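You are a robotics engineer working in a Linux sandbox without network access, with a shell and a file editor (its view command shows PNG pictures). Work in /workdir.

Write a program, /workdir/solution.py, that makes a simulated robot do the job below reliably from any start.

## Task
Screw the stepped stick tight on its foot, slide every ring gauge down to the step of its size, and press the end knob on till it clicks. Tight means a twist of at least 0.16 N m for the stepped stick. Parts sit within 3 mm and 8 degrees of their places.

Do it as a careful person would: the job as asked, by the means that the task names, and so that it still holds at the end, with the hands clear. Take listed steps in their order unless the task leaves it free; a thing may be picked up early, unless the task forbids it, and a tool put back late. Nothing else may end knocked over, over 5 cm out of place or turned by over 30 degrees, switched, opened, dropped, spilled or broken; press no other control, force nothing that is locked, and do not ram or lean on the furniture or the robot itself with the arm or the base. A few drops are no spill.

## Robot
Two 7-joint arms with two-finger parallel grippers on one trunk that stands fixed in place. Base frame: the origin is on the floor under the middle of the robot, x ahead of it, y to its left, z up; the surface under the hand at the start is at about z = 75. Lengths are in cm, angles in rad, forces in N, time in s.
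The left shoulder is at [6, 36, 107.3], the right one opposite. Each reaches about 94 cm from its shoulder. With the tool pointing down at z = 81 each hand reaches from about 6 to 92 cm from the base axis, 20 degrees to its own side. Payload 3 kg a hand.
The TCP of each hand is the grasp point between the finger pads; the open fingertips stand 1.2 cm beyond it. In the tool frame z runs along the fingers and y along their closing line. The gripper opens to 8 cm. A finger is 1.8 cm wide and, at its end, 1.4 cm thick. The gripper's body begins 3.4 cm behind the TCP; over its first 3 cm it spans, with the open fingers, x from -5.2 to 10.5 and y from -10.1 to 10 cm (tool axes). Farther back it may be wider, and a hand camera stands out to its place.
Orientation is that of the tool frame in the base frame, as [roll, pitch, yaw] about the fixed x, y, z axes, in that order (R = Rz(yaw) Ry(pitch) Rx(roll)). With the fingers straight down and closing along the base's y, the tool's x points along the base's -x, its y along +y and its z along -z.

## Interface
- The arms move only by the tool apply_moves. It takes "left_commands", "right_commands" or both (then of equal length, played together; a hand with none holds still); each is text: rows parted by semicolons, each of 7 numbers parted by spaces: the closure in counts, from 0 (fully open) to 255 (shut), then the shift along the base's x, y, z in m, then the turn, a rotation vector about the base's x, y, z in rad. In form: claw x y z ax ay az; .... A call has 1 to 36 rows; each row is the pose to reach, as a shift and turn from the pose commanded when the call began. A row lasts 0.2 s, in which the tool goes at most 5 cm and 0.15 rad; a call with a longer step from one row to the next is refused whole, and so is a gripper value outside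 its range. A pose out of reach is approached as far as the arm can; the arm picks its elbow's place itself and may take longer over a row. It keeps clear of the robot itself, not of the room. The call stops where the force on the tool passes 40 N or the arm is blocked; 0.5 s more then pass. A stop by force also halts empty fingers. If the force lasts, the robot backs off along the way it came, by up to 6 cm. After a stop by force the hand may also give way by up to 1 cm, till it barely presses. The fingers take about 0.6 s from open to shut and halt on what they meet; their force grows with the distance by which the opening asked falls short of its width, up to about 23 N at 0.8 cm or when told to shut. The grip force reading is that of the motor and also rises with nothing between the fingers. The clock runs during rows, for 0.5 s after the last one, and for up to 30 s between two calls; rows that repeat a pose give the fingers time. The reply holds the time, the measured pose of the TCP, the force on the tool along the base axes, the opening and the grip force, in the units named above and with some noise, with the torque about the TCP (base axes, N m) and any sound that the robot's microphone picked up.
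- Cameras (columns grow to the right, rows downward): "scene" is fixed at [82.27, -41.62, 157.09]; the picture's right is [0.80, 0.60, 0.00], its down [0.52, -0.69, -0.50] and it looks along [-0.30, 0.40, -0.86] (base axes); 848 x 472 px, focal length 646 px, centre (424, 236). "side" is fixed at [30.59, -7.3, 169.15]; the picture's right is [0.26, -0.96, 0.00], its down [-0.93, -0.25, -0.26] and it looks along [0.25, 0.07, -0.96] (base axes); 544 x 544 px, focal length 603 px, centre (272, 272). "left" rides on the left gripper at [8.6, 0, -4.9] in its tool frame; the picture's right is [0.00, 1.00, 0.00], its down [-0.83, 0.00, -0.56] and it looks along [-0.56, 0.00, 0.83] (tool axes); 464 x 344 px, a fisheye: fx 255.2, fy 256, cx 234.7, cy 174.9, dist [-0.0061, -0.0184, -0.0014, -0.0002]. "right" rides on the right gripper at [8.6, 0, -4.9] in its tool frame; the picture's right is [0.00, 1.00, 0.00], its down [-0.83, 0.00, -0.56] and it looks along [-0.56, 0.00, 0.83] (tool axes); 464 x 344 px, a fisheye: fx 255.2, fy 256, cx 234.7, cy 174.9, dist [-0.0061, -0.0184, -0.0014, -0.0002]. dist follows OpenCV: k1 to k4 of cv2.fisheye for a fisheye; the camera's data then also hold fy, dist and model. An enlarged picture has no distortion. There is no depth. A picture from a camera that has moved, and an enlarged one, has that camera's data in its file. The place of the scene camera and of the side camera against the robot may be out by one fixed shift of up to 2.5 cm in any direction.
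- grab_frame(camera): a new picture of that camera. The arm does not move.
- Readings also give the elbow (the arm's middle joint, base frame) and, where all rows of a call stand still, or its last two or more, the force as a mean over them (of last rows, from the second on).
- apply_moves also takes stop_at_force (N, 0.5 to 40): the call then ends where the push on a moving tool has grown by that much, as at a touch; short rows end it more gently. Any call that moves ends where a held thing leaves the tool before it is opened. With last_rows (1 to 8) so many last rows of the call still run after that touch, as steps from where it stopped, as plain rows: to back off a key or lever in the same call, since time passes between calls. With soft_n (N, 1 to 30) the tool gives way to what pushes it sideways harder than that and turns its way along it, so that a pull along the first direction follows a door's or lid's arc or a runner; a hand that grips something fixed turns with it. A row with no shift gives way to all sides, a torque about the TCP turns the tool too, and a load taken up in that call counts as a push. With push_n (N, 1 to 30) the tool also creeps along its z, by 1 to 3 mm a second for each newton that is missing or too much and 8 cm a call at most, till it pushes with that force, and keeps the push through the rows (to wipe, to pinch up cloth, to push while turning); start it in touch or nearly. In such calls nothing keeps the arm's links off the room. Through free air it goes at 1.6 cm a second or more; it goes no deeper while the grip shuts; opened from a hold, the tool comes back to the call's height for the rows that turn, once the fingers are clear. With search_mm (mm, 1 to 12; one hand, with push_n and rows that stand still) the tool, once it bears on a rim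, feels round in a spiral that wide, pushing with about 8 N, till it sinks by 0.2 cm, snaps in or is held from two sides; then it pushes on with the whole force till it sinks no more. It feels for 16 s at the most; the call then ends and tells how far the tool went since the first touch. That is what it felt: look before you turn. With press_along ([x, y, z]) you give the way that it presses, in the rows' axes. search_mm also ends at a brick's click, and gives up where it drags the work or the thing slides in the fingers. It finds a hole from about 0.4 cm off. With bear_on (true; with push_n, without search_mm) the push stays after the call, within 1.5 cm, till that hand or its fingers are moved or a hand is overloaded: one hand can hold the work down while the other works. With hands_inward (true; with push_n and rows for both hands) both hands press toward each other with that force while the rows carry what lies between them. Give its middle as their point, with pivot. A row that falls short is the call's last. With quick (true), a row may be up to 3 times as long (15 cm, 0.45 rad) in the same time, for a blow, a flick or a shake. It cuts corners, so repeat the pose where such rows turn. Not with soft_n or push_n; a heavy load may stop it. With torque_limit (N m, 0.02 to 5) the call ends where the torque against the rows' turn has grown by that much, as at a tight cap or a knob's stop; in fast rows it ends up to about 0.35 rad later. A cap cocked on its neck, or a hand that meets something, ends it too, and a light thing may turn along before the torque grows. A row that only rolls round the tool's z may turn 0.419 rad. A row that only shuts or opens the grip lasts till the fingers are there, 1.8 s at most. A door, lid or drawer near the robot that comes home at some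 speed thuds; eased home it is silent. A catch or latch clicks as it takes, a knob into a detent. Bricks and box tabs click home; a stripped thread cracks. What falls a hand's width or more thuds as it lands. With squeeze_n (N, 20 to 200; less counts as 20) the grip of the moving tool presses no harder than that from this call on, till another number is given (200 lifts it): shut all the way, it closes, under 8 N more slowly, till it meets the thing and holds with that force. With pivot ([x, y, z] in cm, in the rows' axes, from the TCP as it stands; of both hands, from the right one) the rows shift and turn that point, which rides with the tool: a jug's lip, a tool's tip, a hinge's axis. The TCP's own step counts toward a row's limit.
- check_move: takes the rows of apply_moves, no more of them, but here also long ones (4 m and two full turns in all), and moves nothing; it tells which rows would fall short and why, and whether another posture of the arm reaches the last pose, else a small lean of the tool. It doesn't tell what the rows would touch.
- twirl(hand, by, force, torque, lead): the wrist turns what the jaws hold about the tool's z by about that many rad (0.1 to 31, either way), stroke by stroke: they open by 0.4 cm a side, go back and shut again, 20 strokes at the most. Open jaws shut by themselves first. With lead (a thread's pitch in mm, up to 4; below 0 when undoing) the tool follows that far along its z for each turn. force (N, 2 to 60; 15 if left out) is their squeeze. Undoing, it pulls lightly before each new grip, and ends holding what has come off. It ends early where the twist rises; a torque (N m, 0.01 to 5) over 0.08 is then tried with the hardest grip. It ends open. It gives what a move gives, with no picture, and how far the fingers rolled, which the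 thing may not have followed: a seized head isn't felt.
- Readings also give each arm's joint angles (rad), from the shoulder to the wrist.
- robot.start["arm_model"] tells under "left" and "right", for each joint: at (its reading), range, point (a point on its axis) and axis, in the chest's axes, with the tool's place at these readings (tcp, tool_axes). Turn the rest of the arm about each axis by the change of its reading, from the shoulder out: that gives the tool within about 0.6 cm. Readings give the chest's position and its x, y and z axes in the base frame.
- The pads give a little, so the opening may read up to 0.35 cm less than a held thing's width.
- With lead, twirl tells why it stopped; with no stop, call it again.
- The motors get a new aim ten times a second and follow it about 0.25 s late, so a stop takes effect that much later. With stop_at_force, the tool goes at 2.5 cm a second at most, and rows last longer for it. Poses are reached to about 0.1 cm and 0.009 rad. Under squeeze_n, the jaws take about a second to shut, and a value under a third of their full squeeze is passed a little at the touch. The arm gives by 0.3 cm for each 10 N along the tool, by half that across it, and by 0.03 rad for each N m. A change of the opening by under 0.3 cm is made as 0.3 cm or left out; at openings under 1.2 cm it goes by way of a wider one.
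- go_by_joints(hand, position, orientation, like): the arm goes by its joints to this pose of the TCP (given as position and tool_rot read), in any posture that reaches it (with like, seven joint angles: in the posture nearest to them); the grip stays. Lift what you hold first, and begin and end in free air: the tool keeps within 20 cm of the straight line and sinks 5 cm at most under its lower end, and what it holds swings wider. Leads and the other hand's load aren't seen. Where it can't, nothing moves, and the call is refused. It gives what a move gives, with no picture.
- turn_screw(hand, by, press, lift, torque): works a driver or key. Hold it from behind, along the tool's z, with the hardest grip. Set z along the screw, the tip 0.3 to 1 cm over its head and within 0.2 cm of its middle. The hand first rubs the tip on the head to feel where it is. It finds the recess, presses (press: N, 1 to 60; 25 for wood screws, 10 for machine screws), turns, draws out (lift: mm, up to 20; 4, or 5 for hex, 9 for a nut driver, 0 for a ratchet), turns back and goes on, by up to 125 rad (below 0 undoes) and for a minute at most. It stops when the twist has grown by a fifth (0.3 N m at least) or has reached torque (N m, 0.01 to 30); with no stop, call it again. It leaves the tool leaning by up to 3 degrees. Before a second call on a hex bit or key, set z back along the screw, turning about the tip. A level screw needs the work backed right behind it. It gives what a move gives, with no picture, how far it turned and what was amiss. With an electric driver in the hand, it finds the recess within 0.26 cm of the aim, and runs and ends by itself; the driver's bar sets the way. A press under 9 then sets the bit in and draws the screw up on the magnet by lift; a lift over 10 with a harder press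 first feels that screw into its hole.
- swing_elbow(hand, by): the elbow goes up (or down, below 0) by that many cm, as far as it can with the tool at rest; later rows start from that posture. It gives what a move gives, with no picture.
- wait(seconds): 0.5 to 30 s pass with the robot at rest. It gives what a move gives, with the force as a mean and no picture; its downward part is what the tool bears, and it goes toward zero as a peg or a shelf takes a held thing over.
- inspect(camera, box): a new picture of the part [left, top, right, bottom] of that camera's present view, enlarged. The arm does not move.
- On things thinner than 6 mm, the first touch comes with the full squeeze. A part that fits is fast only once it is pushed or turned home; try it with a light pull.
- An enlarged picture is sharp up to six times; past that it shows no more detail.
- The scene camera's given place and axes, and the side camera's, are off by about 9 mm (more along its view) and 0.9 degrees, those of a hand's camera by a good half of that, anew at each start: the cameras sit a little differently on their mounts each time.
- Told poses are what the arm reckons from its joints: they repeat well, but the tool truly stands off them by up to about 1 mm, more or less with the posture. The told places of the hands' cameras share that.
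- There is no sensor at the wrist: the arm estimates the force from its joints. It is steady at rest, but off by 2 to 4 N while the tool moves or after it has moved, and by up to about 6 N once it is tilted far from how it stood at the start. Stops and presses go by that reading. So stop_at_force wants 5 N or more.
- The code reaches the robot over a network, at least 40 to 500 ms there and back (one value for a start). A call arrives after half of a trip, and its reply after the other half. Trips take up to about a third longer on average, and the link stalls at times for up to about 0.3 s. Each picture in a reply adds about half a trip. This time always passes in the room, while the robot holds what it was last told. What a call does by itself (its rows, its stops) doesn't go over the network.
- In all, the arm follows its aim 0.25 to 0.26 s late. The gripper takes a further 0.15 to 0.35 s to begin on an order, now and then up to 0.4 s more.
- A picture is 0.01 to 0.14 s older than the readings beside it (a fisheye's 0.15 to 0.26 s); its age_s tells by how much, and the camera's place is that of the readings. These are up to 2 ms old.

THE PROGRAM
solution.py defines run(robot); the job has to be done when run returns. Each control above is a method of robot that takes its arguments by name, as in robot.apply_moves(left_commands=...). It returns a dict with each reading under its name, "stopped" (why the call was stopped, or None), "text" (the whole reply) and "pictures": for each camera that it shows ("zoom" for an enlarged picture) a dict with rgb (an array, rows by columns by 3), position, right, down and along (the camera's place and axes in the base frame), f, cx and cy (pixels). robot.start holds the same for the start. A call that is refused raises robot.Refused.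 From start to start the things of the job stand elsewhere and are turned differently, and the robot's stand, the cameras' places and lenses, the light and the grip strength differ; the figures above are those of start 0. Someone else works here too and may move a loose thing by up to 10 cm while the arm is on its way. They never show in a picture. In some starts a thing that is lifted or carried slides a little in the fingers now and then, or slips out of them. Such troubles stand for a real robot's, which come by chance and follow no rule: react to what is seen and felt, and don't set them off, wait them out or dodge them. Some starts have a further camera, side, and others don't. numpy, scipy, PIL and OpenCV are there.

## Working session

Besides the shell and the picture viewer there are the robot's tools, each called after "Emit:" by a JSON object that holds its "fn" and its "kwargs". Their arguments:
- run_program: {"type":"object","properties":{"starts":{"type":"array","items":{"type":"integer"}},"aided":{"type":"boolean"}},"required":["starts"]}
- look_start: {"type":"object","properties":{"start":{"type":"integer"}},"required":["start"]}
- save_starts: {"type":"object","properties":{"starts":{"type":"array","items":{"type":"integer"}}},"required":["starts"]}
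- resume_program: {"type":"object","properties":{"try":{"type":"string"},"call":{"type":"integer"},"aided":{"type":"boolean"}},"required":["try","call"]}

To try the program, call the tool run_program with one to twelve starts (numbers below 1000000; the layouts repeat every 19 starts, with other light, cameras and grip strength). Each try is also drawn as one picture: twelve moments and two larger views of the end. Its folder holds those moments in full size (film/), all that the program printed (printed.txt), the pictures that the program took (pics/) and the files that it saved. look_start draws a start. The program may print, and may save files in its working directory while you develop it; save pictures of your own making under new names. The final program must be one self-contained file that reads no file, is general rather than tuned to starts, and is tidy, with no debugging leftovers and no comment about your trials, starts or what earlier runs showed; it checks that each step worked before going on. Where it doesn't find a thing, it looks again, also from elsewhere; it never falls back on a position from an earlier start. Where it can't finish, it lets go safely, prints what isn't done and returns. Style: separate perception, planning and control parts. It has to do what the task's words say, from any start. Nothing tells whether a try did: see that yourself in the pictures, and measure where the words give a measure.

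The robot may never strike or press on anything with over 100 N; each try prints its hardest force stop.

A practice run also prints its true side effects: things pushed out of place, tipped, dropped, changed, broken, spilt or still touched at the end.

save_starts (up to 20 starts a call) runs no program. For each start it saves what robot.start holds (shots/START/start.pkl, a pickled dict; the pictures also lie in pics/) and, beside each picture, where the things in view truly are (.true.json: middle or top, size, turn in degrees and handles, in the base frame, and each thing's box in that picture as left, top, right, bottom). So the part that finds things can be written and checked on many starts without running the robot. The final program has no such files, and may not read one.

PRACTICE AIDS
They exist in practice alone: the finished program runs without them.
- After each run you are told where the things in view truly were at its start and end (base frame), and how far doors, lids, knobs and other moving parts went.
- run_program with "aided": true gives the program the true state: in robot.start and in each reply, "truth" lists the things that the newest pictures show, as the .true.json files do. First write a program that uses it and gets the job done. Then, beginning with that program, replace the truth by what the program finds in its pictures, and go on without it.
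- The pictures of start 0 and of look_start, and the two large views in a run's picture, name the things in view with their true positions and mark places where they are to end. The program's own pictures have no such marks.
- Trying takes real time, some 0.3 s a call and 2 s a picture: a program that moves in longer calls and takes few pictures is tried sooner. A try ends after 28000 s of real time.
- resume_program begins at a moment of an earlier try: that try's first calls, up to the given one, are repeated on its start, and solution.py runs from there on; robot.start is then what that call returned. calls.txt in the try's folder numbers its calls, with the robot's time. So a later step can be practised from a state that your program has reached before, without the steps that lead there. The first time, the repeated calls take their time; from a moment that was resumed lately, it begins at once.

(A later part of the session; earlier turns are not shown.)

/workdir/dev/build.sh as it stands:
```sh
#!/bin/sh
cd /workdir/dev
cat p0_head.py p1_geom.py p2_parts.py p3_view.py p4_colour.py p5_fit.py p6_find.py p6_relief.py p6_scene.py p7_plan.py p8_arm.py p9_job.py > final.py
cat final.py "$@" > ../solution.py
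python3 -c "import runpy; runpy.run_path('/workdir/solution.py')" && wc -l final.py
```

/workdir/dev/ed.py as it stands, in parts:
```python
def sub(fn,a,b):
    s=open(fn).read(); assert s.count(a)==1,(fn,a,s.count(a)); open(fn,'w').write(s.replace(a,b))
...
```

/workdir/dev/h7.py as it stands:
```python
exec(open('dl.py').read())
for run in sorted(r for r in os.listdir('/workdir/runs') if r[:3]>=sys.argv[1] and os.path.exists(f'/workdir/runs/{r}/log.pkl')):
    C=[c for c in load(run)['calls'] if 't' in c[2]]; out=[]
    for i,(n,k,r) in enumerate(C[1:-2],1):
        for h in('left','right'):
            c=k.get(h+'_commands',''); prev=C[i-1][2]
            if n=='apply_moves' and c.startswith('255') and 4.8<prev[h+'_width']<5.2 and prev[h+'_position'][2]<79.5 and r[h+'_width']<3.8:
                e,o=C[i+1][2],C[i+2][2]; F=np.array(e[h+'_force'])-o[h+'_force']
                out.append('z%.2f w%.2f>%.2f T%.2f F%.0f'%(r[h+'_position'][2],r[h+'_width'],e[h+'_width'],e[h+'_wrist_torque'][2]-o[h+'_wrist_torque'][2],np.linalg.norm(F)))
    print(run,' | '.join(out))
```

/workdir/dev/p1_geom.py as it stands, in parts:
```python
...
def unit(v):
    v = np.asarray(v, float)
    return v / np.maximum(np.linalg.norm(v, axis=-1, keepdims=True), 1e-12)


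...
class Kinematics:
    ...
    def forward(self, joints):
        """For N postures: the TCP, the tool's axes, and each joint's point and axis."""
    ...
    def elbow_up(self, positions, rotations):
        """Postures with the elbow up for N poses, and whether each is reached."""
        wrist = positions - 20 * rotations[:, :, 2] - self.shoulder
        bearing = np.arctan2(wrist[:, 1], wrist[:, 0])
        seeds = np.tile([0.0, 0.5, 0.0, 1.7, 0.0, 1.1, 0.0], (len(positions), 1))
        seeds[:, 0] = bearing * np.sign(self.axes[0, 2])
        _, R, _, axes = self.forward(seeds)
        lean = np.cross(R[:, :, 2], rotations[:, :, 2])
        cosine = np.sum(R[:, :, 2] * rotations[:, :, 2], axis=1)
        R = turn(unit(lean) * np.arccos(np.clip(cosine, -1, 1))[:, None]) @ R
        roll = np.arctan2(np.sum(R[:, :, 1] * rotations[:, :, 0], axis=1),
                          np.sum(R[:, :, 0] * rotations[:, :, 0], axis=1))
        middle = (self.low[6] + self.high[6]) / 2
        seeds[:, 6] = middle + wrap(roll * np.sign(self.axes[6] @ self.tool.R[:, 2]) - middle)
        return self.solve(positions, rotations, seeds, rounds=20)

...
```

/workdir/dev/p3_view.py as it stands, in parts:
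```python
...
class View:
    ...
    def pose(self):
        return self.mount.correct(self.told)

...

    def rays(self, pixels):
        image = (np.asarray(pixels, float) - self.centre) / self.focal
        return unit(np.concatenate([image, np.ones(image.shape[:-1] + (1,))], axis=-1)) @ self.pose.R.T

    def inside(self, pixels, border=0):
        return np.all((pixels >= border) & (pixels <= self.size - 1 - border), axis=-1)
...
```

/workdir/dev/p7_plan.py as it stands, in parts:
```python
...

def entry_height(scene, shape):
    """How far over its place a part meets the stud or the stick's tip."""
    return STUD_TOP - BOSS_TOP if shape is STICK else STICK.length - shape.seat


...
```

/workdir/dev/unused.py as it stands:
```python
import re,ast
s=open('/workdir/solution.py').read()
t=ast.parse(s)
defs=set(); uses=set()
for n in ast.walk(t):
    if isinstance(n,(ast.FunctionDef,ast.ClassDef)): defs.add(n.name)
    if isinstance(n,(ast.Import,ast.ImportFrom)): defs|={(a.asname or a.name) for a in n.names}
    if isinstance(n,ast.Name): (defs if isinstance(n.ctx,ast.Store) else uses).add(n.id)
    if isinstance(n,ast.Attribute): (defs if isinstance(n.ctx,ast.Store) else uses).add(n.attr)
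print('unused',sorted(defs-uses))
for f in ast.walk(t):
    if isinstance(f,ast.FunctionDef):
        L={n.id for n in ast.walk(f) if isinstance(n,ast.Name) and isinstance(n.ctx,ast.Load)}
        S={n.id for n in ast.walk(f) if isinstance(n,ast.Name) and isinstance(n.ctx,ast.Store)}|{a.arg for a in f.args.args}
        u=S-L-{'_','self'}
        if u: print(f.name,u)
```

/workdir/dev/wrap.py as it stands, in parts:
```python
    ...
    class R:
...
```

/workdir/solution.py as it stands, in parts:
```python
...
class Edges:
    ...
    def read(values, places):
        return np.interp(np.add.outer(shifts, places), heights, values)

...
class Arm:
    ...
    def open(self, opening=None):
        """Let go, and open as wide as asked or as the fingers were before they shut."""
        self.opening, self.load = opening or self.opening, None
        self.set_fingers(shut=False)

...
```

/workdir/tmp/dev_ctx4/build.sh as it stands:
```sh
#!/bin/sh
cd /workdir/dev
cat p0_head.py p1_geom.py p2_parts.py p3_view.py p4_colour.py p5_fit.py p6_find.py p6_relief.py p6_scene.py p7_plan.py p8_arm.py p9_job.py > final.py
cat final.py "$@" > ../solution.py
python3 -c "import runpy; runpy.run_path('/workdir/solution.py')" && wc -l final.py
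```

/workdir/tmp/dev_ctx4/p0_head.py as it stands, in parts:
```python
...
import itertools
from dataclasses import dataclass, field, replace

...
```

```bash
cd /workdir/dev; python3 - <<'E'
from ed import *
import re
sub('p0_head.py','dataclass, field, replace','dataclass, replace')
sub('p3_view.py','''    def rays(self, pixels):
        image = (np.asarray(pixels, float) - self.centre) / self.focal
        return unit(np.concatenate([image, np.ones(image.shape[:-1] + (1,))], axis=-1)) @ self.pose.R.T

''','')
sub('p1_geom.py','_, R, _, axes = self.forward(seeds)','R = self.forward(seeds)[1]')
for f in('p7_plan.py','p9_job.py'):
    s=open(f).read(); s=re.sub(r'entry_height\((?:self\.)?scene, ','entry_height(',s); open(f,'w').write(s)
E
grep -n "entry_height" p7_plan.py p9_job.py wrap.py stress.py; ./build.sh; python3 unused.py; python3 - <<'E'
s=open('/workdir/solution.py').read().split('\n')
for i,l in enumerate(s):
    if l.startswith('# =====') and s[i+2].startswith('# ====='): print(i,repr(s[i-2][:20]),repr(s[i-1]),s[i+1])
E
```

```text
p7_plan.py:236:def entry_height(shape):
p7_plan.py:246:    above = places + (entry_height(held.shape) + gap) * UP
p9_job.py:253:        target = scene.place_of(shape).at(entry_height(shape) + gap)
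p9_job.py:266:        entry = entry_height(shape)
p9_job.py:393:            self.insert(arm, -0.8, entry_height(ring) - 0.7)
p9_job.py:402:            self.go(arm, plan_hovering(scene, arm, held, opening, 1.8, turned), entry_height(ring) + 1.8)
2311 final.py
unused ['_', '__init__', 'run']
step_strength {'shape'}
groove_strength {'shape'}
16 '' '' # Geometry
191 '' '' # What is known of the parts and the gripper
303 '    return (x < 0.78' '' # Perception: pictures and parts
472 '        return point' '' # Perception: colours
579 '    return looks_met' '' # Perception: fitting a part to the edges in pictures
747 '    return replace(s' '' # Perception: finding things on the table
1043 '                   i' '' # Perception: how high things stand on the table
1161 '    return heights' '' # Perception: the whole scene, and checks on the stand
1313 '    return max(first' '' # Planning
1662 '    return [plan[1:]' '' # Control
1808 '        return View(' '' # The job
```

```bash
cd /workdir/dev; python3 - <<'E'
import glob
for f in sorted(glob.glob('p[1-9]_*.py')):
    s=open(f).read().strip('\n'); open(f,'w').write('\n\n'+s+'\n')
s=open('p0_head.py').read().rstrip('\n'); open('p0_head.py','w').write(s+'\n')
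E
./build.sh; grep -c . ../solution.py; sed -n 1,24p ../solution.py; tail -12 ../solution.py; cp ../solution.py candidate_A.py; md5sum ../solution.py
```

```text
2320 final.py
1865
"""Assemble the gauge stand: screw on the stepped stick, slide the ring gauges down, press on the end knob.

The file has these parts: geometry, what is known of the parts and the gripper, perception, planning,
control, and the job itself. Lengths are in cm and angles in rad unless a name says otherwise.
"""
import contextlib
import functools
import itertools
from dataclasses import dataclass, replace

import cv2
import numpy as np
from scipy import ndimage
from scipy.spatial.transform import Rotation


# ======================================================================================================
# Geometry
# ======================================================================================================

UP = np.array([0.0, 0.0, 1.0])
FINGERS_DOWN = np.diag([1.0, -1.0, -1.0])
STRETCHED_ELBOW = 0.55

            with contextlib.suppress(Setback):
                self.park(arm)
        left = ", ".join(words for words, _ in self.remaining())
        print(f"Not done: {left}." if left else "Done: the stick is tight, and the rings and the knob are on.")


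def run(robot):
    job = Job(robot)
    try:
        job.work()
    finally:
        job.finish()
8105c6f81039a723e198b2baaa5b14d6  ../solution.py
```

Emit:
{"fn": "run_program", "kwargs": {"starts": [133000,133001,133002,133003]}}

```text
start 133000: the program ran to its end; ended at 845 s after 373 calls; force stops 0; side effects: none; picture: runs/051_start133000/film.png
truly, at the start (base frame, cm): blue ring gauge middle [50.5, -13.8, 75.4], turned -95.0 degrees; orange ring gauge middle [49.8, 3.5, 75.4], turned -21.0 degrees; green ring gauge middle [73.9, -21.5, 75.4], turned -85.0 degrees; purple ring gauge middle [59.6, 3.8, 75.4], turned -52.0 degrees; yellow ring gauge middle [74.7, -12.7, 75.4], turned 111.0 degrees; red ring gauge middle [67.7, 1.1, 76.0], turned -16.0 degrees; teal ring gauge middle [57.2, -5.3, 75.4], turned 13.0 degrees; stepped stick middle [67.3, 21.9, 76.6], turned 115.0 degrees; end knob middle [72.0, 8.5, 75.9], turned 79.0 degrees; gauge board middle [63.5, -20.5, 75.8], turned -90.0 degrees; stick board middle [60.7, 15.8, 76.0], turned -90.0 degrees; crucible carriage middle [55.0, 33.0, 75.9], turned -93.0 degrees; crucible middle [64.6, 33.3, 76.8], turned -80.0 degrees; flask cradle middle [55.0, 41.5, 76.3], turned -86.0 degrees; plaster flask middle [64.5, 42.0, 78.3], turned -90.0 degrees; flask chock middle [64.5, 42.0, 76.2], turned -90.0 degrees
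truly, at the end (base frame, cm): blue ring gauge middle [65.5, -3.5, 78.9], turned -66.0 degrees; orange ring gauge middle [65.5, -3.5, 80.4], turned -41.0 degrees; green ring gauge middle [65.5, -3.5, 82.0], turned -53.0 degrees; purple ring gauge middle [65.5, -3.5, 83.6], turned -73.0 degrees; yellow ring gauge middle [65.5, -3.5, 85.2], turned 152.0 degrees; red ring gauge middle [65.5, -3.5, 86.8], turned -15.0 degrees; teal ring gauge middle [65.5, -3.5, 88.4], turned 43.0 degrees; stepped stick middle [65.5, -3.5, 83.6], turned 9.0 degrees; end knob middle [65.5, -3.5, 90.6], turned -163.0 degrees; flask cradle middle [55.0, 41.5, 76.3], turned -86.0 degrees; crucible carriage middle [55.0, 33.0, 75.9], turned -93.0 degrees
Done: the stick is tight, and the rings and the knob are on.

start 133001: the program ran to its end; ended at 968 s after 445 calls; force stops 0; side effects: none; picture: runs/051_start133001/film.png
truly, at the start (base frame, cm): blue ring gauge middle [69.0, 5.2, 76.4], turned -167.0 degrees; orange ring gauge middle [49.8, 16.7, 75.4], turned -151.0 degrees; green ring gauge middle [76.4, 19.1, 75.4], turned -10.0 degrees; purple ring gauge middle [76.3, -9.0, 75.4], turned -153.0 degrees; yellow ring gauge middle [79.6, -19.8, 75.4], turned -141.0 degrees; red ring gauge middle [77.4, 13.6, 75.4], turned 155.0 degrees; teal ring gauge middle [65.2, -25.5, 75.4], turned -172.0 degrees; stepped stick middle [62.1, 12.2, 76.2], turned -85.0 degrees; end knob middle [50.2, 29.9, 75.9], turned 27.0 degrees; stick board middle [63.5, 23.5, 76.0], turned -90.0 degrees; gauge board middle [63.5, -10.5, 75.8], turned -90.0 degrees; crucible carriage middle [55.0, 43.0, 75.9], turned -93.0 degrees; crucible middle [64.6, 43.3, 76.8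], turned -80.0 degrees; plaster flask middle [64.5, 52.0, 78.3], turned -90.0 degrees; flask cradle middle [55.0, 51.5, 76.3], turned -86.0 degrees; flask chock middle [64.5, 52.0, 76.2], turned -90.0 degrees
truly, at the end (base frame, cm): blue ring gauge middle [65.5, 6.5, 78.9], turned -178.0 degrees; orange ring gauge middle [65.5, 6.5, 80.4], turned -70.0 degrees; green ring gauge middle [65.5, 6.5, 82.0], turned -12.0 degrees; purple ring gauge middle [65.5, 6.5, 83.6], turned -112.0 degrees; yellow ring gauge middle [65.5, 6.5, 85.2], turned -112.0 degrees; red ring gauge middle [65.5, 6.5, 86.8], turned 137.0 degrees; teal ring gauge middle [65.5, 6.5, 88.4], turned 143.0 degrees; stepped stick middle [65.5, 6.5, 83.6], turned -28.0 degrees; end knob middle [65.5, 6.5, 90.6], turned 7.0 degrees; crucible carriage middle [55.0, 43.0, 75.9], turned -93.0 degrees
Setback: the blue ring gauge is not where it was.
Done: the stick is tight, and the rings and the knob are on.

start 133002: the program ran to its end; ended at 770 s after 361 calls; force stops 0; side effects: none; picture: runs/051_start133002/film.png
truly, at the start (base frame, cm): blue ring gauge middle [48.9, 3.9, 75.4], turned -106.0 degrees; orange ring gauge middle [63.9, -21.1, 76.4], turned 163.0 degrees; green ring gauge middle [58.3, -31.8, 75.4], turned -121.0 degrees; purple ring gauge middle [70.2, -12.3, 75.4], turned 136.0 degrees; yellow ring gauge middle [70.7, -19.9, 75.4], turned 144.0 degrees; red ring gauge middle [38.9, -13.5, 75.4], turned -41.0 degrees; teal ring gauge middle [69.7, 7.3, 75.4], turned 27.0 degrees; stepped stick middle [72.0, 3.5, 76.2], turned 97.0 degrees; end knob middle [65.9, 3.7, 75.9], turned -160.0 degrees; crucible middle [59.6, 33.3, 76.8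], turned -80.0 degrees; stick board middle [58.5, 13.5, 76.0], turned -90.0 degrees; plaster flask middle [59.5, 42.0, 78.3], turned -90.0 degrees; crucible carriage middle [50.0, 33.0, 75.9], turned -93.0 degrees; gauge board middle [57.3, -17.3, 75.8], turned -80.0 degrees; flask chock middle [59.5, 42.0, 76.2], turned -90.0 degrees; flask cradle middle [50.0, 41.5, 76.3], turned -86.0 degrees
truly, at the end (base frame, cm): blue ring gauge middle [60.5, -3.5, 78.9], turned -127.0 degrees; orange ring gauge middle [60.5, -3.5, 80.4], turned 96.0 degrees; green ring gauge middle [60.5, -3.5, 82.0], turned 179.0 degrees; purple ring gauge middle [60.5, -3.5, 83.6], turned 74.0 degrees; yellow ring gauge middle [60.5, -3.5, 85.2], turned 94.0 degrees; red ring gauge middle [60.5, -3.5, 86.8], turned 18.0 degrees; teal ring gauge middle [60.5, -3.5, 88.4], turned 79.0 degrees; stepped stick middle [60.5, -3.5, 83.6], turned 151.0 degrees; end knob middle [60.5, -3.5, 90.6], turned -179.0 degrees; flask cradle middle [50.0, 41.5, 76.3], turned -86.0 degrees; crucible carriage middle [50.0, 33.0, 75.9], turned -93.0 degrees; plaster flask middle [59.5, 42.0, 78.3], turned -90.0 degrees; crucible middle [59.6, 33.3, 76.8], turned -80.0 degrees
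Done: the stick is tight, and the rings and the knob are on.

start 133003: the program ran to its end; ended at 1044 s after 441 calls; force stops 0; side effects: none; picture: runs/051_start133003/film.png
truly, at the start (base frame, cm): blue ring gauge middle [65.6, 1.0, 76.0], turned -89.0 degrees; orange ring gauge middle [50.6, 6.8, 75.4], turned 139.0 degrees; green ring gauge middle [74.0, -10.3, 75.4], turned 50.0 degrees; purple ring gauge middle [70.8, -23.0, 75.4], turned -9.0 degrees; yellow ring gauge middle [45.8, -22.4, 75.4], turned -166.0 degrees; red ring gauge middle [62.3, -14.6, 76.4], turned -27.0 degrees; teal ring gauge middle [44.6, -4.4, 75.4], turned -148.0 degrees; stepped stick middle [69.2, 14.0, 76.7], turned -29.0 degrees; end knob middle [72.9, 2.6, 75.9], turned 128.0 degrees; gauge board middle [63.5, -10.5, 75.8], turned -90.0 degrees; stick board middle [60.3, 18.4, 76.0], turned -94.0 degrees; crucible middle [64.6, 43.3, 76.8], turned -80.0 degrees; crucible carriage middle [55.0, 43.0, 75.9], turned -93.0 degrees; gauge leaflet middle [88.1, 9.6, 88.3], turned -91.0 degrees; plaster flask middle [64.5, 52.0, 78.3], turned -90.0 degrees; flask chock middle [64.5, 52.0, 76.2], turned -90.0 degrees
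truly, at the end (base frame, cm): blue ring gauge middle [65.5, 6.5, 78.9], turned -65.0 degrees; orange ring gauge middle [65.5, 6.5, 80.4], turned 128.0 degrees; green ring gauge middle [65.5, 6.5, 82.0], turned 90.0 degrees; purple ring gauge middle [65.5, 6.5, 83.6], turned -10.0 degrees; yellow ring gauge middle [65.5, 6.5, 85.2], turned 119.0 degrees; red ring gauge middle [65.5, 6.5, 86.8], turned -29.0 degrees; teal ring gauge middle [65.5, 6.5, 88.4], turned -116.0 degrees; stepped stick middle [65.5, 6.5, 83.6], turned -31.0 degrees; end knob middle [65.5, 6.5, 90.6], turned 69.0 degrees; crucible carriage middle [55.0, 43.0, 75.9], turned -93.0 degrees
Setback: the right arm was stopped: stopped in row 10 (right hand): the held thing left the tool; the commanded pose is now the measured one.
Done: the stick is tight, and the rings and the knob are on.
```

Emit:
{"fn": "run_program", "kwargs": {"starts": [133004,133005,133006,133007]}}

```text
start 133004: the program ran to its end; ended at 955 s after 358 calls; force stops 0; side effects: none; picture: runs/052_start133004/film.png
truly, at the start (base frame, cm): blue ring gauge middle [76.5, -25.4, 75.4], turned -108.0 degrees; orange ring gauge middle [72.9, 3.2, 75.4], turned -57.0 degrees; green ring gauge middle [56.3, -3.9, 75.4], turned -48.0 degrees; purple ring gauge middle [42.5, -16.4, 75.4], turned 128.0 degrees; yellow ring gauge middle [75.8, 12.6, 75.4], turned -158.0 degrees; red ring gauge middle [74.7, -6.8, 75.4], turned -106.0 degrees; teal ring gauge middle [76.5, -1.4, 75.4], turned 79.0 degrees; stepped stick middle [53.0, 5.0, 76.2], turned 111.0 degrees; end knob middle [59.0, 21.8, 75.9], turned -175.0 degrees; stick board middle [64.3, 14.2, 76.0], turned -87.0 degrees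; crucible carriage middle [55.0, 33.0, 75.9], turned -93.0 degrees; gauge board middle [63.5, -20.5, 75.8], turned -90.0 degrees; crucible middle [64.6, 33.3, 76.8], turned -80.0 degrees; flask cradle middle [55.0, 41.5, 76.3], turned -86.0 degrees; plaster flask middle [64.5, 42.0, 78.3], turned -90.0 degrees; flask chock middle [64.5, 42.0, 76.2], turned -90.0 degrees
truly, at the end (base frame, cm): blue ring gauge middle [65.5, -3.5, 78.9], turned -158.0 degrees; orange ring gauge middle [65.5, -3.5, 80.4], turned 9.0 degrees; green ring gauge middle [65.5, -3.5, 82.0], turned -40.0 degrees; purple ring gauge middle [65.5, -3.5, 83.6], turned -170.0 degrees; yellow ring gauge middle [65.5, -3.5, 85.2], turned 173.0 degrees; red ring gauge middle [65.5, -3.5, 86.8], turned -112.0 degrees; teal ring gauge middle [65.5, -3.5, 88.4], turned 84.0 degrees; stepped stick middle [65.5, -3.5, 83.6], turned -10.0 degrees; end knob middle [65.5, -3.5, 90.6], turned -86.0 degrees; flask cradle middle [55.0, 41.5, 76.3], turned -86.0 degrees; crucible carriage middle [55.0, 33.0, 75.9], turned -93.0 degrees
Done: the stick is tight, and the rings and the knob are on.

start 133005: the program ran to its end; ended at 1040 s after 532 calls; force stops 0; side effects: none; picture: runs/052_start133005/film.png
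truly, at the start (base frame, cm): blue ring gauge middle [57.1, 2.7, 75.4], turned -17.0 degrees; orange ring gauge middle [72.5, -40.6, 75.4], turned 87.0 degrees; green ring gauge middle [63.7, 0.9, 75.4], turned -71.0 degrees; purple ring gauge middle [52.2, -16.5, 76.0], turned 53.0 degrees; yellow ring gauge middle [75.1, -4.2, 75.4], turned -142.0 degrees; red ring gauge middle [75.2, -14.4, 75.4], turned -32.0 degrees; teal ring gauge middle [56.9, -9.3, 75.4], turned -115.0 degrees; stepped stick middle [53.5, 17.0, 76.7], turned -44.0 degrees; end knob middle [69.2, -1.7, 75.9], turned -115.0 degrees; gauge board middle [60.4, -24.8, 75.8], turned -89.0 degrees; crucible carriage middle [55.0, 28.0, 75.9], turned -93.0 degrees; stick board middle [61.3, 10.8, 76.0], turned -84.0 degrees; crucible middle [64.6, 28.3, 76.8], turned -80.0 degrees; flask cradle middle [55.0, 36.5, 76.3], turned -86.0 degrees; plaster flask middle [64.5, 37.0, 78.3], turned -90.0 degrees; flask chock middle [64.5, 37.0, 76.2], turned -90.0 degrees
truly, at the end (base frame, cm): blue ring gauge middle [65.5, -8.5, 78.9], turned -99.0 degrees; orange ring gauge middle [65.5, -8.5, 80.4], turned 68.0 degrees; green ring gauge middle [65.5, -8.5, 82.0], turned -91.0 degrees; purple ring gauge middle [65.5, -8.5, 83.6], turned -14.0 degrees; yellow ring gauge middle [65.5, -8.5, 85.2], turned -98.0 degrees; red ring gauge middle [65.5, -8.5, 86.8], turned -26.0 degrees; teal ring gauge middle [65.5, -8.5, 88.4], turned -96.0 degrees; stepped stick middle [65.5, -8.5, 83.6], turned -29.0 degrees; end knob middle [65.5, -8.5, 90.6], turned -71.0 degrees; flask cradle middle [55.0, 36.5, 76.3], turned -86.0 degrees
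Setback: the stepped stick is not in the hand as it should be.
Setback: the right arm was stopped: stopped in row 11 (right hand): the held thing left the tool; the commanded pose is now the measured one.
Setback: the right arm was stopped: stopped in row 9 (right hand): the held thing left the tool; the commanded pose is now the measured one.
Done: the stick is tight, and the rings and the knob are on.

start 133006: the program ran to its end; ended at 880 s after 368 calls; force stops 0; side effects: none; picture: runs/052_start133006/film.png
truly, at the start (base frame, cm): blue ring gauge middle [58.3, 6.8, 75.4], turned -35.0 degrees; orange ring gauge middle [58.3, 13.4, 75.4], turned -80.0 degrees; green ring gauge middle [77.3, 14.8, 75.4], turned -111.0 degrees; purple ring gauge middle [49.6, 4.7, 75.4], turned 177.0 degrees; yellow ring gauge middle [65.3, -1.0, 75.4], turned -29.0 degrees; red ring gauge middle [69.6, -5.4, 75.9], turned 2.0 degrees; teal ring gauge middle [63.4, 12.9, 75.4], turned -29.0 degrees; stepped stick middle [57.6, 30.3, 76.6], turned -77.0 degrees; end knob middle [63.8, 32.9, 75.9], turned -40.0 degrees; gauge board middle [71.3, -14.6, 75.8], turned -91.0 degrees; crucible carriage middle [60.0, 43.0, 75.9], turned -93.0 degrees; stick board middle [65.5, 23.2, 76.0], turned -79.0 degrees; crucible middle [69.6, 43.3, 76.8], turned -80.0 degrees; flask cradle middle [60.0, 51.5, 76.3], turned -86.0 degrees; plaster flask middle [69.5, 52.0, 78.3], turned -90.0 degrees; flask chock middle [69.5, 52.0, 76.2], turned -90.0 degrees
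truly, at the end (base frame, cm): blue ring gauge middle [70.5, 6.5, 78.9], turned -44.0 degrees; orange ring gauge middle [70.5, 6.5, 80.4], turned -11.0 degrees; green ring gauge middle [70.5, 6.5, 82.0], turned -43.0 degrees; purple ring gauge middle [70.5, 6.5, 83.6], turned 148.0 degrees; yellow ring gauge middle [70.5, 6.5, 85.2], turned -9.0 degrees; red ring gauge middle [70.5, 6.5, 86.8], turned 128.0 degrees; teal ring gauge middle [70.5, 6.5, 88.4], turned -69.0 degrees; stepped stick middle [70.5, 6.5, 83.6], turned -29.0 degrees; end knob middle [70.5, 6.5, 90.6], turned 46.0 degrees
Done: the stick is tight, and the rings and the knob are on.

start 133007: the program ran to its end; ended at 856 s after 418 calls; force stops 0; side effects: none; picture: runs/052_start133007/film.png
truly, at the start (base frame, cm): blue ring gauge middle [71.7, 12.6, 75.4], turned 51.0 degrees; orange ring gauge middle [48.4, 0.7, 75.4], turned 58.0 degrees; green ring gauge middle [52.2, 13.1, 75.4], turned 25.0 degrees; purple ring gauge middle [73.2, -6.9, 76.1], turned -59.0 degrees; yellow ring gauge middle [57.4, 14.8, 75.4], turned -48.0 degrees; red ring gauge middle [56.5, 1.6, 75.4], turned 24.0 degrees; teal ring gauge middle [57.1, -16.0, 76.4], turned 95.0 degrees; stepped stick middle [68.2, 28.4, 76.7], turned 151.0 degrees; end knob middle [75.1, 0.1, 75.9], turned 75.0 degrees; stick board middle [64.1, 23.5, 76.0], turned -96.0 degrees; gauge board middle [64.4, -10.9, 75.8], turned -92.0 degrees; crucible carriage middle [55.0, 43.0, 75.9], turned -93.0 degrees; crucible middle [64.6, 43.3, 76.8], turned -80.0 degrees; flask cradle middle [55.0, 51.5, 76.3], turned -86.0 degrees; plaster flask middle [64.5, 52.0, 78.3], turned -90.0 degrees;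 flask chock middle [64.5, 52.0, 76.2], turned -90.0 degrees
truly, at the end (base frame, cm): blue ring gauge middle [65.5, 6.5, 78.9], turned 132.0 degrees; orange ring gauge middle [65.5, 6.5, 80.4], turned 56.0 degrees; green ring gauge middle [65.5, 6.5, 82.0], turned -20.0 degrees; purple ring gauge middle [65.5, 6.5, 83.6], turned -59.0 degrees; yellow ring gauge middle [65.5, 6.5, 85.2], turned 20.0 degrees; red ring gauge middle [65.5, 6.5, 86.8], turned 15.0 degrees; teal ring gauge middle [65.5, 6.5, 88.4], turned -49.0 degrees; stepped stick middle [65.5, 6.5, 83.6], turned -12.0 degrees; end knob middle [65.5, 6.5, 90.6], turned -175.0 degrees; crucible carriage middle [55.0, 43.0, 75.9], turned -93.0 degrees
Setback: the green ring gauge is not where it was.
Done: the stick is tight, and the rings and the knob are on.
```

Emit:
{"fn": "run_program", "kwargs": {"starts": [133008,133009,133010,133011]}}

```text
start 133008: the program ran to its end; ended at 1003 s after 467 calls; force stops 0; side effects: none; picture: runs/053_start133008/film.png
truly, at the start (base frame, cm): blue ring gauge middle [73.1, -27.4, 75.4], turned 6.0 degrees; orange ring gauge middle [76.0, 0.3, 75.4], turned -138.0 degrees; green ring gauge middle [54.0, -3.2, 75.4], turned -10.0 degrees; purple ring gauge middle [48.9, -27.2, 75.4], turned 62.0 degrees; yellow ring gauge middle [51.5, -9.4, 75.4], turned -133.0 degrees; red ring gauge middle [61.5, -31.3, 75.4], turned -23.0 degrees; teal ring gauge middle [73.4, 14.9, 75.4], turned -24.0 degrees; stepped stick middle [60.3, 16.0, 76.2], turned 49.0 degrees; end knob middle [49.9, 8.9, 76.9], turned 40.0 degrees; crucible carriage middle [55.0, 38.0, 75.9], turned -93.0 degrees; stick board middle [54.9,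 9.5, 76.0], turned -119.0 degrees; crucible middle [64.6, 38.3, 76.8], turned -80.0 degrees; gauge board middle [63.5, -15.5, 75.8], turned -90.0 degrees; flask cradle middle [55.0, 46.5, 76.3], turned -86.0 degrees; plaster flask middle [64.5, 47.0, 78.3], turned -90.0 degrees; flask chock middle [64.5, 47.0, 76.2], turned -90.0 degrees
truly, at the end (base frame, cm): blue ring gauge middle [65.5, 1.5, 78.9], turned -45.0 degrees; orange ring gauge middle [65.5, 1.5, 80.4], turned -48.0 degrees; green ring gauge middle [65.5, 1.5, 82.0], turned 10.0 degrees; purple ring gauge middle [65.5, 1.5, 83.6], turned 24.0 degrees; yellow ring gauge middle [65.5, 1.5, 85.2], turned -98.0 degrees; red ring gauge middle [65.5, 1.5, 86.8], turned -61.0 degrees; teal ring gauge middle [65.5, 1.5, 88.4], turned 15.0 degrees; stepped stick middle [65.5, 1.5, 83.6], turned -81.0 degrees; end knob middle [65.5, 1.5, 90.6], turned 20.0 degrees; crucible carriage middle [55.0, 38.0, 75.9], turned -93.0 degrees
Setback: the right arm was stopped: stopped in row 4 (right hand): the held thing left the tool; the commanded pose is now the measured one.
Setback: the teal ring gauge is not where it was.
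Done: the stick is tight, and the rings and the knob are on.

start 133009: the program ran to its end; ended at 878 s after 367 calls; force stops 0; side effects: none; picture: runs/053_start133009/film.png
truly, at the start (base frame, cm): blue ring gauge middle [57.8, 10.9, 75.4], turned 10.0 degrees; orange ring gauge middle [46.7, 14.9, 75.4], turned 23.0 degrees; green ring gauge middle [62.6, -13.3, 76.4], turned 179.0 degrees; purple ring gauge middle [47.0, -12.6, 75.4], turned -149.0 degrees; yellow ring gauge middle [75.1, 9.9, 75.4], turned 127.0 degrees; red ring gauge middle [69.7, 6.1, 76.4], turned 162.0 degrees; teal ring gauge middle [73.7, -13.2, 76.4], turned 113.0 degrees; stepped stick middle [68.1, 30.3, 76.7], turned 102.0 degrees; end knob middle [46.0, 2.0, 75.9], turned 0.0 degrees; stick board middle [68.6, 24.4, 76.0], turned -70.0 degrees; crucible carriage middle [55.0, 43.0, 75.9], turned -93.0 degrees; gauge board middle [68.8, -10.5, 75.8], turned -98.0 degrees; crucible middle [64.6, 43.3, 76.8], turned -80.0 degrees; plaster flask middle [64.5, 52.0, 78.3], turned -90.0 degrees; flask cradle middle [55.0, 51.5, 76.3], turned -86.0 degrees; flask chock middle [64.5, 52.0, 76.2], turned -90.0 degrees
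truly, at the end (base frame, cm): blue ring gauge middle [65.5, 6.5, 78.9], turned -2.0 degrees; orange ring gauge middle [65.5, 6.5, 80.4], turned 13.0 degrees; green ring gauge middle [65.5, 6.5, 82.0], turned 128.0 degrees; purple ring gauge middle [65.5, 6.5, 83.6], turned -108.0 degrees; yellow ring gauge middle [65.5, 6.5, 85.2], turned 126.0 degrees; red ring gauge middle [65.5, 6.5, 86.8], turned -134.0 degrees; teal ring gauge middle [65.5, 6.5, 88.4], turned -176.0 degrees; stepped stick middle [65.5, 6.5, 83.6], turned 150.0 degrees; end knob middle [65.5, 6.5, 90.6], turned 1.0 degrees; crucible carriage middle [55.0, 43.0, 75.9], turned -93.0 degrees
Done: the stick is tight, and the rings and the knob are on.

start 133010: the program ran to its end; ended at 973 s after 448 calls; force stops 0; side effects: none; picture: runs/053_start133010/film.png
truly, at the start (base frame, cm): blue ring gauge middle [68.4, -27.0, 75.4], turned 154.0 degrees; orange ring gauge middle [55.4, -18.2, 75.4], turned 14.0 degrees; green ring gauge middle [65.5, 7.8, 76.0], turned 116.0 degrees; purple ring gauge middle [74.6, 2.1, 75.4], turned 135.0 degrees; yellow ring gauge middle [55.8, 11.4, 75.4], turned 127.0 degrees; red ring gauge middle [78.5, -14.5, 75.4], turned -41.0 degrees; teal ring gauge middle [55.9, 7.1, 75.4], turned 30.0 degrees; stepped stick middle [68.3, 20.3, 76.2], turned -167.0 degrees; end knob middle [81.2, -5.7, 75.9], turned -38.0 degrees; stick board middle [60.0, 25.6, 76.0], turned -68.0 degrees; crucible carriage middle [60.0, 43.0, 75.9], turned -93.0 degrees; crucible middle [69.6, 43.3, 76.8], turned -80.0 degrees; gauge board middle [68.5, -10.5, 75.8], turned -90.0 degrees; plaster flask middle [69.5, 52.0, 78.3], turned -90.0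 degrees; flask cradle middle [60.0, 51.5, 76.3], turned -86.0 degrees; flask chock middle [69.5, 52.0, 76.2], turned -90.0 degrees
truly, at the end (base frame, cm): blue ring gauge middle [70.5, 6.5, 78.9], turned 125.0 degrees; orange ring gauge middle [70.5, 6.5, 80.4], turned -34.0 degrees; green ring gauge middle [70.5, 6.5, 82.0], turned 105.0 degrees; purple ring gauge middle [70.5, 6.5, 83.6], turned 177.0 degrees; yellow ring gauge middle [70.5, 6.5, 85.2], turned 88.0 degrees; red ring gauge middle [70.5, 6.5, 86.8], turned -22.0 degrees; teal ring gauge middle [70.5, 6.5, 88.4], turned -14.0 degrees; stepped stick middle [70.5, 6.5, 83.6], turned -28.0 degrees; end knob middle [70.5, 6.5, 90.6], turned -40.0 degrees
Setback: the right arm did not take the posture asked.
Done: the stick is tight, and the rings and the knob are on.

start 133011: the program ran to its end; ended at 886 s after 418 calls; force stops 0; side effects: none; picture: runs/053_start133011/film.png
truly, at the start (base frame, cm): blue ring gauge middle [56.6, 11.9, 75.4], turned 97.0 degrees; orange ring gauge middle [70.7, -0.9, 75.4], turned -119.0 degrees; green ring gauge middle [50.8, -11.6, 75.4], turned -39.0 degrees; purple ring gauge middle [49.5, 7.6, 75.4], turned -99.0 degrees; yellow ring gauge middle [57.1, 5.5, 75.4], turned -103.0 degrees; red ring gauge middle [72.4, -6.1, 75.9], turned -158.0 degrees; teal ring gauge middle [57.3, -25.2, 75.4], turned 38.0 degrees; stepped stick middle [43.9, 25.7, 76.7], turned 170.0 degrees; end knob middle [63.9, 25.2, 75.9], turned -95.0 degrees; stick board middle [55.4, 24.1, 76.0], turned -91.0 degrees; crucible carriage middle [55.0, 43.0, 75.9], turned -93.0 degrees; gauge board middle [63.5, -10.5, 75.8], turned -90.0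 degrees; crucible middle [64.6, 43.3, 76.8], turned -80.0 degrees; flask cradle middle [55.0, 51.5, 76.3], turned -86.0 degrees; plaster flask middle [64.5, 52.0, 78.3], turned -90.0 degrees; flask chock middle [64.5, 52.0, 76.2], turned -90.0 degrees
truly, at the end (base frame, cm): blue ring gauge middle [65.5, 6.5, 78.9], turned 86.0 degrees; orange ring gauge middle [65.5, 6.5, 80.4], turned -120.0 degrees; green ring gauge middle [65.5, 6.5, 82.0], turned 1.0 degrees; purple ring gauge middle [65.5, 6.5, 83.6], turned -119.0 degrees; yellow ring gauge middle [65.5, 6.5, 85.2], turned -123.0 degrees; red ring gauge middle [65.5, 6.5, 86.8], turned -50.0 degrees; teal ring gauge middle [65.5, 6.5, 88.4], turned 1.0 degrees; stepped stick middle [65.5, 6.5, 83.6], turned -12.0 degrees; end knob middle [65.5, 6.5, 90.6], turned 142.0 degrees; crucible carriage middle [55.0, 43.0, 75.9], turned -93.0 degrees
Setback: the red ring gauge is not where it was.
Done: the stick is tight, and the rings and the knob are on.
```

Emit:
{"fn": "run_program", "kwargs": {"starts": [133012,133013,133014,133015]}}

```text
start 133012: the program ran to its end; ended at 878 s after 451 calls; force stops 0; side effects: none; picture: runs/054_start133012/film.png
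truly, at the start (base frame, cm): blue ring gauge middle [66.5, 6.3, 76.1], turned 175.0 degrees; orange ring gauge middle [50.0, 3.4, 75.4], turned 65.0 degrees; green ring gauge middle [59.2, 9.4, 75.4], turned 53.0 degrees; purple ring gauge middle [75.6, 0.2, 75.4], turned -164.0 degrees; yellow ring gauge middle [75.6, 6.7, 75.4], turned -48.0 degrees; red ring gauge middle [78.3, -13.9, 76.0], turned -149.0 degrees; teal ring gauge middle [47.2, -11.8, 75.4], turned -96.0 degrees; stepped stick middle [58.5, -9.0, 76.2], turned 39.0 degrees; end knob middle [52.7, 17.4, 75.9], turned 46.0 degrees; gauge board middle [68.7, -20.2, 75.8], turned -99.0 degrees; stick board middle [63.5, 18.5, 76.0], turned -90.0 degrees; crucible carriage middle [55.0, 38.0, 75.9], turned -93.0 degrees; crucible middle [64.6, 38.3, 76.8], turned -80.0 degrees; flask cradle middle [55.0, 46.5, 76.3], turned -86.0 degrees; plaster flask middle [64.5, 47.0, 78.3], turned -90.0 degrees; flask chock middle [64.5, 47.0, 76.2], turned -90.0 degrees
truly, at the end (base frame, cm): blue ring gauge middle [65.5, 1.5, 78.9], turned 133.0 degrees; orange ring gauge middle [65.5, 1.5, 80.4], turned 45.0 degrees; green ring gauge middle [65.5, 1.5, 82.0], turned 33.0 degrees; purple ring gauge middle [65.5, 1.5, 83.6], turned 144.0 degrees; yellow ring gauge middle [65.5, 1.5, 85.2], turned -49.0 degrees; red ring gauge middle [65.5, 1.5, 86.8], turned -117.0 degrees; teal ring gauge middle [65.5, 1.5, 88.4], turned -55.0 degrees; stepped stick middle [65.5, 1.5, 83.6], turned -170.0 degrees; end knob middle [65.5, 1.5, 90.6], turned 46.0 degrees; crucible carriage middle [55.0, 38.0, 75.9], turned -93.0 degrees
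Setback: the purple ring gauge is not where it was.
Done: the stick is tight, and the rings and the knob are on.

start 133013: the program ran to its end; ended at 1187 s after 638 calls; force stops 0; side effects: none; picture: runs/054_start133013/film.png
truly, at the start (base frame, cm): blue ring gauge middle [77.0, -5.6, 75.4], turned 173.0 degrees; orange ring gauge middle [70.0, -12.8, 76.4], turned 10.0 degrees; green ring gauge middle [42.9, -0.8, 75.4], turned 46.0 degrees; purple ring gauge middle [74.3, 5.7, 75.4], turned 39.0 degrees; yellow ring gauge middle [58.7, -21.4, 75.4], turned 93.0 degrees; red ring gauge middle [46.7, 9.5, 75.4], turned 70.0 degrees; teal ring gauge middle [47.7, -8.9, 75.4], turned 127.0 degrees; stepped stick middle [76.3, 14.3, 76.2], turned -134.0 degrees; end knob middle [61.8, 18.7, 76.9], turned -155.0 degrees; stick board middle [61.1, 21.6, 76.0], turned -102.0 degrees; crucible carriage middle [55.0, 43.0, 75.9], turned -93.0 degrees; gauge board middle [65.1, -7.8, 75.8], turned -91.0 degrees; crucible middle [64.6, 43.3, 76.8], turned -80.0 degrees; flask cradle middle [55.0, 51.5, 76.3], turned -86.0 degrees; plaster flask middle [64.5, 52.0, 78.3], turned -90.0 degrees; flask chock middle [64.5, 52.0, 76.2], turned -90.0 degrees
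truly, at the end (base frame, cm): blue ring gauge middle [65.5, 6.5, 78.9], turned 143.0 degrees; orange ring gauge middle [65.5, 6.5, 80.4], turned -37.0 degrees; green ring gauge middle [65.5, 6.5, 82.0], turned 76.0 degrees; purple ring gauge middle [65.5, 6.5, 83.6], turned 145.0 degrees; yellow ring gauge middle [65.5, 6.5, 85.2], turned -49.0 degrees; red ring gauge middle [65.5, 6.5, 86.8], turned 49.0 degrees; teal ring gauge middle [65.5, 6.5, 88.4], turned 158.0 degrees; stepped stick middle [65.5, 6.5, 83.6], turned 35.0 degrees; end knob middle [65.5, 6.5, 90.6], turned -156.0 degrees; crucible carriage middle [55.0, 43.0, 75.9], turned -93.0 degrees
Setback: the left arm was stopped: stopped in row 8 (left hand): the held thing left the tool; the commanded pose is now the measured one.
Setback: the right arm was stopped: stopped in row 5 (right hand): the held thing left the tool; the commanded pose is now the measured one.
Setback: the yellow ring gauge is not where it was.
Setback: the right arm was stopped: stopped in row 27 (right hand): the held thing left the tool; the commanded pose is now the measured one.
Done: the stick is tight, and the rings and the knob are on.

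start 133014: the program ran to its end; ended at 1401 s after 647 calls; force stops 0; side effects: none; picture: runs/054_start133014/film.png
truly, at the start (base frame, cm): blue ring gauge middle [60.0, -15.1, 75.4], turned -137.0 degrees; orange ring gauge middle [73.8, 8.1, 75.4], turned 38.0 degrees; green ring gauge middle [64.4, -6.5, 75.4], turned -60.0 degrees; purple ring gauge middle [80.0, -21.3, 76.4], turned -50.0 degrees; yellow ring gauge middle [67.7, -12.4, 76.0], turned 78.0 degrees; red ring gauge middle [65.7, 8.4, 75.4], turned 36.0 degrees; teal ring gauge middle [61.8, -0.4, 75.4], turned -94.0 degrees; stepped stick middle [79.5, 4.6, 76.7], turned -20.0 degrees; end knob middle [89.0, 10.7, 75.9], turned -109.0 degrees; stick board middle [73.5, 18.5, 76.0], turned -90.0 degrees; gauge board middle [76.4, -20.5, 75.8], turned -94.0 degrees; crucible carriage middle [65.0, 38.0, 75.9], turned -93.0 degrees; crucible middle [74.6, 38.3, 76.8], turned -80.0 degrees; flask cradle middle [65.0, 46.5, 76.3], turned -86.0 degrees; plaster flask middle [74.5, 47.0, 78.3], turned -90.0 degrees
truly, at the end (base frame, cm): blue ring gauge middle [75.5, 1.5, 78.9], turned 173.0 degrees; orange ring gauge middle [75.5, 1.5, 80.4], turned -2.0 degrees; green ring gauge middle [75.5, 1.5, 82.0], turned -28.0 degrees; purple ring gauge middle [75.5, 1.5, 83.6], turned -24.0 degrees; yellow ring gauge middle [75.5, 1.5, 85.2], turned 90.0 degrees; red ring gauge middle [75.5, 1.5, 86.8], turned 6.0 degrees; teal ring gauge middle [75.5, 1.5, 88.4], turned -69.0 degrees; stepped stick middle [75.5, 1.5, 83.6], turned -27.0 degrees; end knob middle [75.5, 1.5, 90.7], turned -109.0 degrees
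Setback: the left arm fell short.
Setback: the right arm fell short.
Setback: the left arm fell short.
Setback: the right arm fell short.
Setback: the left arm fell short.
Setback: the right arm fell short.
Setback: the knob does not click.
Setback: the right arm fell short.
Not done: pressing the end knob till it clicks.

start 133015: the program ran to its end; ended at 855 s after 414 calls; force stops 0; side effects: none; picture: runs/054_start133015/film.png
truly, at the start (base frame, cm): blue ring gauge middle [59.7, -1.8, 75.4], turned 92.0 degrees; orange ring gauge middle [64.7, -33.4, 76.3], turned -157.0 degrees; green ring gauge middle [57.3, -43.1, 75.4], turned 114.0 degrees; purple ring gauge middle [44.7, -22.7, 75.4], turned 125.0 degrees; yellow ring gauge middle [61.2, -16.2, 76.0], turned -110.0 degrees; red ring gauge middle [46.2, -3.8, 75.4], turned -151.0 degrees; teal ring gauge middle [75.8, -19.0, 75.4], turned 10.0 degrees; stepped stick middle [78.2, -3.9, 76.2], turned 147.0 degrees; end knob middle [72.4, -22.8, 75.9], turned 105.0 degrees; stick board middle [63.5, 8.5, 76.0], turned -90.0 degrees; crucible carriage middle [55.0, 28.0, 75.9], turned -93.0 degrees; crucible middle [64.6, 28.3, 76.8], turned -80.0 degrees; flask cradle middle [55.0, 36.5, 76.3], turned -86.0 degrees; plaster flask middle [64.5, 37.0, 78.3], turned -90.0 degrees; flask chock middle [64.5, 37.0, 76.2], turned -90.0 degrees; gauge board middle [59.7, -24.9, 75.8], turned -92.0 degrees
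truly, at the end (base frame, cm): blue ring gauge middle [65.5, -8.5, 78.9], turned 94.0 degrees; orange ring gauge middle [65.5, -8.5, 80.4], turned -69.0 degrees; green ring gauge middle [65.5, -8.5, 82.0], turned 59.0 degrees; purple ring gauge middle [65.5, -8.5, 83.6], turned 10.0 degrees; yellow ring gauge middle [65.5, -8.5, 85.2], turned -133.0 degrees; red ring gauge middle [65.5, -8.5, 86.8], turned -140.0 degrees; teal ring gauge middle [65.5, -8.5, 88.4], turned 21.0 degrees; stepped stick middle [65.5, -8.5, 83.6], turned 135.0 degrees; end knob middle [65.5, -8.5, 90.6], turned 116.0 degrees; flask cradle middle [55.0, 36.5, 76.3], turned -86.0 degrees
Setback: the green ring gauge is not where it was.
Done: the stick is tight, and the rings and the knob are on.
```

```bash
cd /workdir/dev; python3 h7.py 044 | cut -c1-200; head -5 ../runs/052_start133005/calls.txt | cut -c1-300; ls ../runs/052_start133005
```

```text
044_start570000 z78.66 w3.54>3.44 T0.08 F3 | z78.71 w3.44>3.44 T0.27 F5
044_start570001 z78.64 w3.53>3.44 T0.06 F5 | z78.71 w3.44>3.40 T0.25 F5
044_start570002 z78.62 w3.54>3.42 T0.41 F5 | z78.69 w3.39>3.39 T0.31 F5
044_start570003 z78.65 w3.45>3.39 T0.14 F6 | z78.68 w3.39>3.39 T0.24 F6
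045_start570004 z78.62 w3.52>3.42 T0.27 F6 | z78.66 w3.46>3.40 T0.29 F8
045_start570005 z78.68 w3.43>3.54 T-0.13 F11 | z78.72 w3.54>3.54 T-0.11 F12
045_start570006 z78.65 w3.55>3.49 T0.37 F3 | z78.73 w3.44>3.44 T0.34 F6
045_start570007 z78.72 w3.49>3.51 T0.32 F5 | z78.64 w3.51>3.51 T0.32 F8
046_start570008 z78.86 w3.48>3.41 T0.48 F9 | z78.81 w3.38>3.38 T0.57 F7
046_start760005 z78.88 w3.45>3.45 T0.46 F8 | z78.78 w3.52>3.45 T0.68 F5
046_start760006 z78.79 w3.52>3.41 T0.22 F3 | z78.69 w3.42>3.39 T0.25 F3
046_start760010 z78.75 w3.53>3.38 T0.29 F2 | z78.77 w3.38>3.38 T0.51 F7
047_start570011 z78.81 w3.50>3.45 T0.60 F5 | z78.80 w3.45>3.43 T0.52 F8 | z78.77 w3.45>3.43 T0.65 F4
047_start570013 z78.76 w3.40>3.52 T0.31 F5 | z78.76 w3.52>3.52 T-0.08 F5
047_start570014 z78.76 w3.50>3.43 T0.38 F8 | z78.80 w3.43>3.43 T0.33 F7
047_start570018 
049_start2108 z78.78 w3.45>3.45 T0.52 F9 | z78.79 w3.52>3.47 T0.48 F9
049_start2200 z78.81 w3.43>3.36 T0.29 F3 | z78.74 w3.39>3.33 T0.27 F5
049_start2276 z78.78 w3.39>3.47 T-0.11 F7 | z78.79 w3.47>3.47 T-0.22 F8
049_start570018 z78.74 w3.54>3.40 T0.09 F1 | z78.73 w3.40>3.37 T0.20 F3
050_start2108 z78.77 w3.52>3.38 T0.33 F4 | z78.75 w3.40>3.38 T0.34 F5
050_start570018 z78.75 w3.50>3.37 T0.38 F3 | z78.82 w3.37>3.37 T0.28 F4
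1 0.2 s check_move
2 3.2 s apply_moves
3 3.4 s check_move
4 10.0 s apply_moves
5 12.1 s apply_moves
calls.txt
film
film.png
pics
printed.txt
solution.py
```

```bash
cd /workdir/dev; md5sum ../solution.py candidate_A.py; ls ../runs | tail -5; cat ../runs/054_start133014/printed.txt; sed -n '330,470p' ../runs/054_start133014/calls.txt | awk '{printf "%s:%s:%s ", $1,$2,substr($4,1,5)}'
```

```text
8105c6f81039a723e198b2baaa5b14d6  ../solution.py
8105c6f81039a723e198b2baaa5b14d6  candidate_A.py
053_start133011
054_start133012
054_start133013
054_start133014
054_start133015
Setback: the left arm fell short.
Setback: the right arm fell short.
Setback: the left arm fell short.
Setback: the right arm fell short.
Setback: the left arm fell short.
Setback: the right arm fell short.
Setback: the knob does not click.
Setback: the right arm fell short.
Not done: pressing the end knob till it clicks.
330:763.0:apply 331:763.4:check 332:767.2:apply 333:768.5:wait 334:768.9:inspe 335:770.5:apply 336:774.1:apply 337:775.9:apply 338:776.4:check 339:783.0:apply 340:784.8:apply 341:785.1:inspe 342:786.5:check 343:791.7:apply 344:793.3:go_by 345:793.6:check 346:800.6:apply 347:802.6:apply 348:804.3:apply 349:804.6:inspe 350:806.2:apply 351:809.2:apply 352:811.0:apply 353:812.7:apply 354:813.0:check 355:816.8:apply 356:818.2:wait 357:818.5:inspe 358:820.1:apply 359:822.8:apply 360:824.4:apply 361:824.8:check 362:831.2:apply 363:833.0:apply 364:833.3:inspe 365:834.5:check 366:839.7:apply 367:841.6:go_by 368:841.9:check 369:849.0:apply 370:851.8:apply 371:853.7:apply 372:854.0:inspe 373:856.4:apply 374:859.1:apply 375:861.0:apply 376:862.6:apply 377:863.0:check 378:866.8:apply 379:868.1:wait 380:868.4:inspe 381:869.9:apply 382:871.2:wait 383:871.6:inspe 384:873.1:apply 385:874.5:apply 386:879.2:apply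 387:882.1:apply 388:882.4:check 389:888.6:apply 390:890.4:apply 391:890.7:inspe 392:891.2:check 393:894.0:apply 394:895.9:apply 395:902.3:apply 396:903.6:wait 397:906.0:apply 398:907.6:apply 399:908.0:check 400:912.1:apply 401:913.5:apply 402:913.9:inspe 403:914.4:check 404:920.9:apply 405:922.6:apply 406:923.0:inspe 407:923.4:inspe 408:923.8:inspe 409:924.3:inspe 410:924.7:inspe 411:927.0:apply 412:927.5:check 413:934.1:apply 414:936.3:apply 415:937.7:go_by 416:938.0:check 417:944.5:apply 418:946.7:apply 419:948.7:apply 420:949.0:inspe 421:949.5:inspe 422:949.9:inspe 423:950.4:inspe 424:950.9:inspe 425:953.1:apply 426:955.8:check 427:960.8:apply 428:962.9:apply 429:969.3:apply 430:970.6:wait 431:973.0:apply 432:974.6:apply 433:975.0:check 434:980.3:apply 435:981.7:apply 436:982.0:inspe 437:982.5:check 438:988.8:apply 439:990.8:apply 440:992.6:apply 441:992.9:inspe 442:993.3:inspe 443:993.8:inspe 444:994.3:inspe 445:994.8:inspe 446:997.2:apply 447:997.8:check 448:1000.2:apply 449:1002.2:go_by 450:1008.6:apply 451:1009.0:check 452:1015.5:apply 453:1017.7:apply 454:1019.8:apply 455:1020.1:inspe 456:1020.5:inspe 457:1021.0:inspe 458:1021.6:inspe 459:1022.0:inspe 460:1024.5:apply 461:1027.4:check 462:1032.6:apply 463:1034.5:apply 464:1040.9:apply 465:1042.3:wait 466:1044.7:apply 467:1046.3:apply 468:1046.6:check 469:1049.9:apply 470:1051.3:apply 
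```

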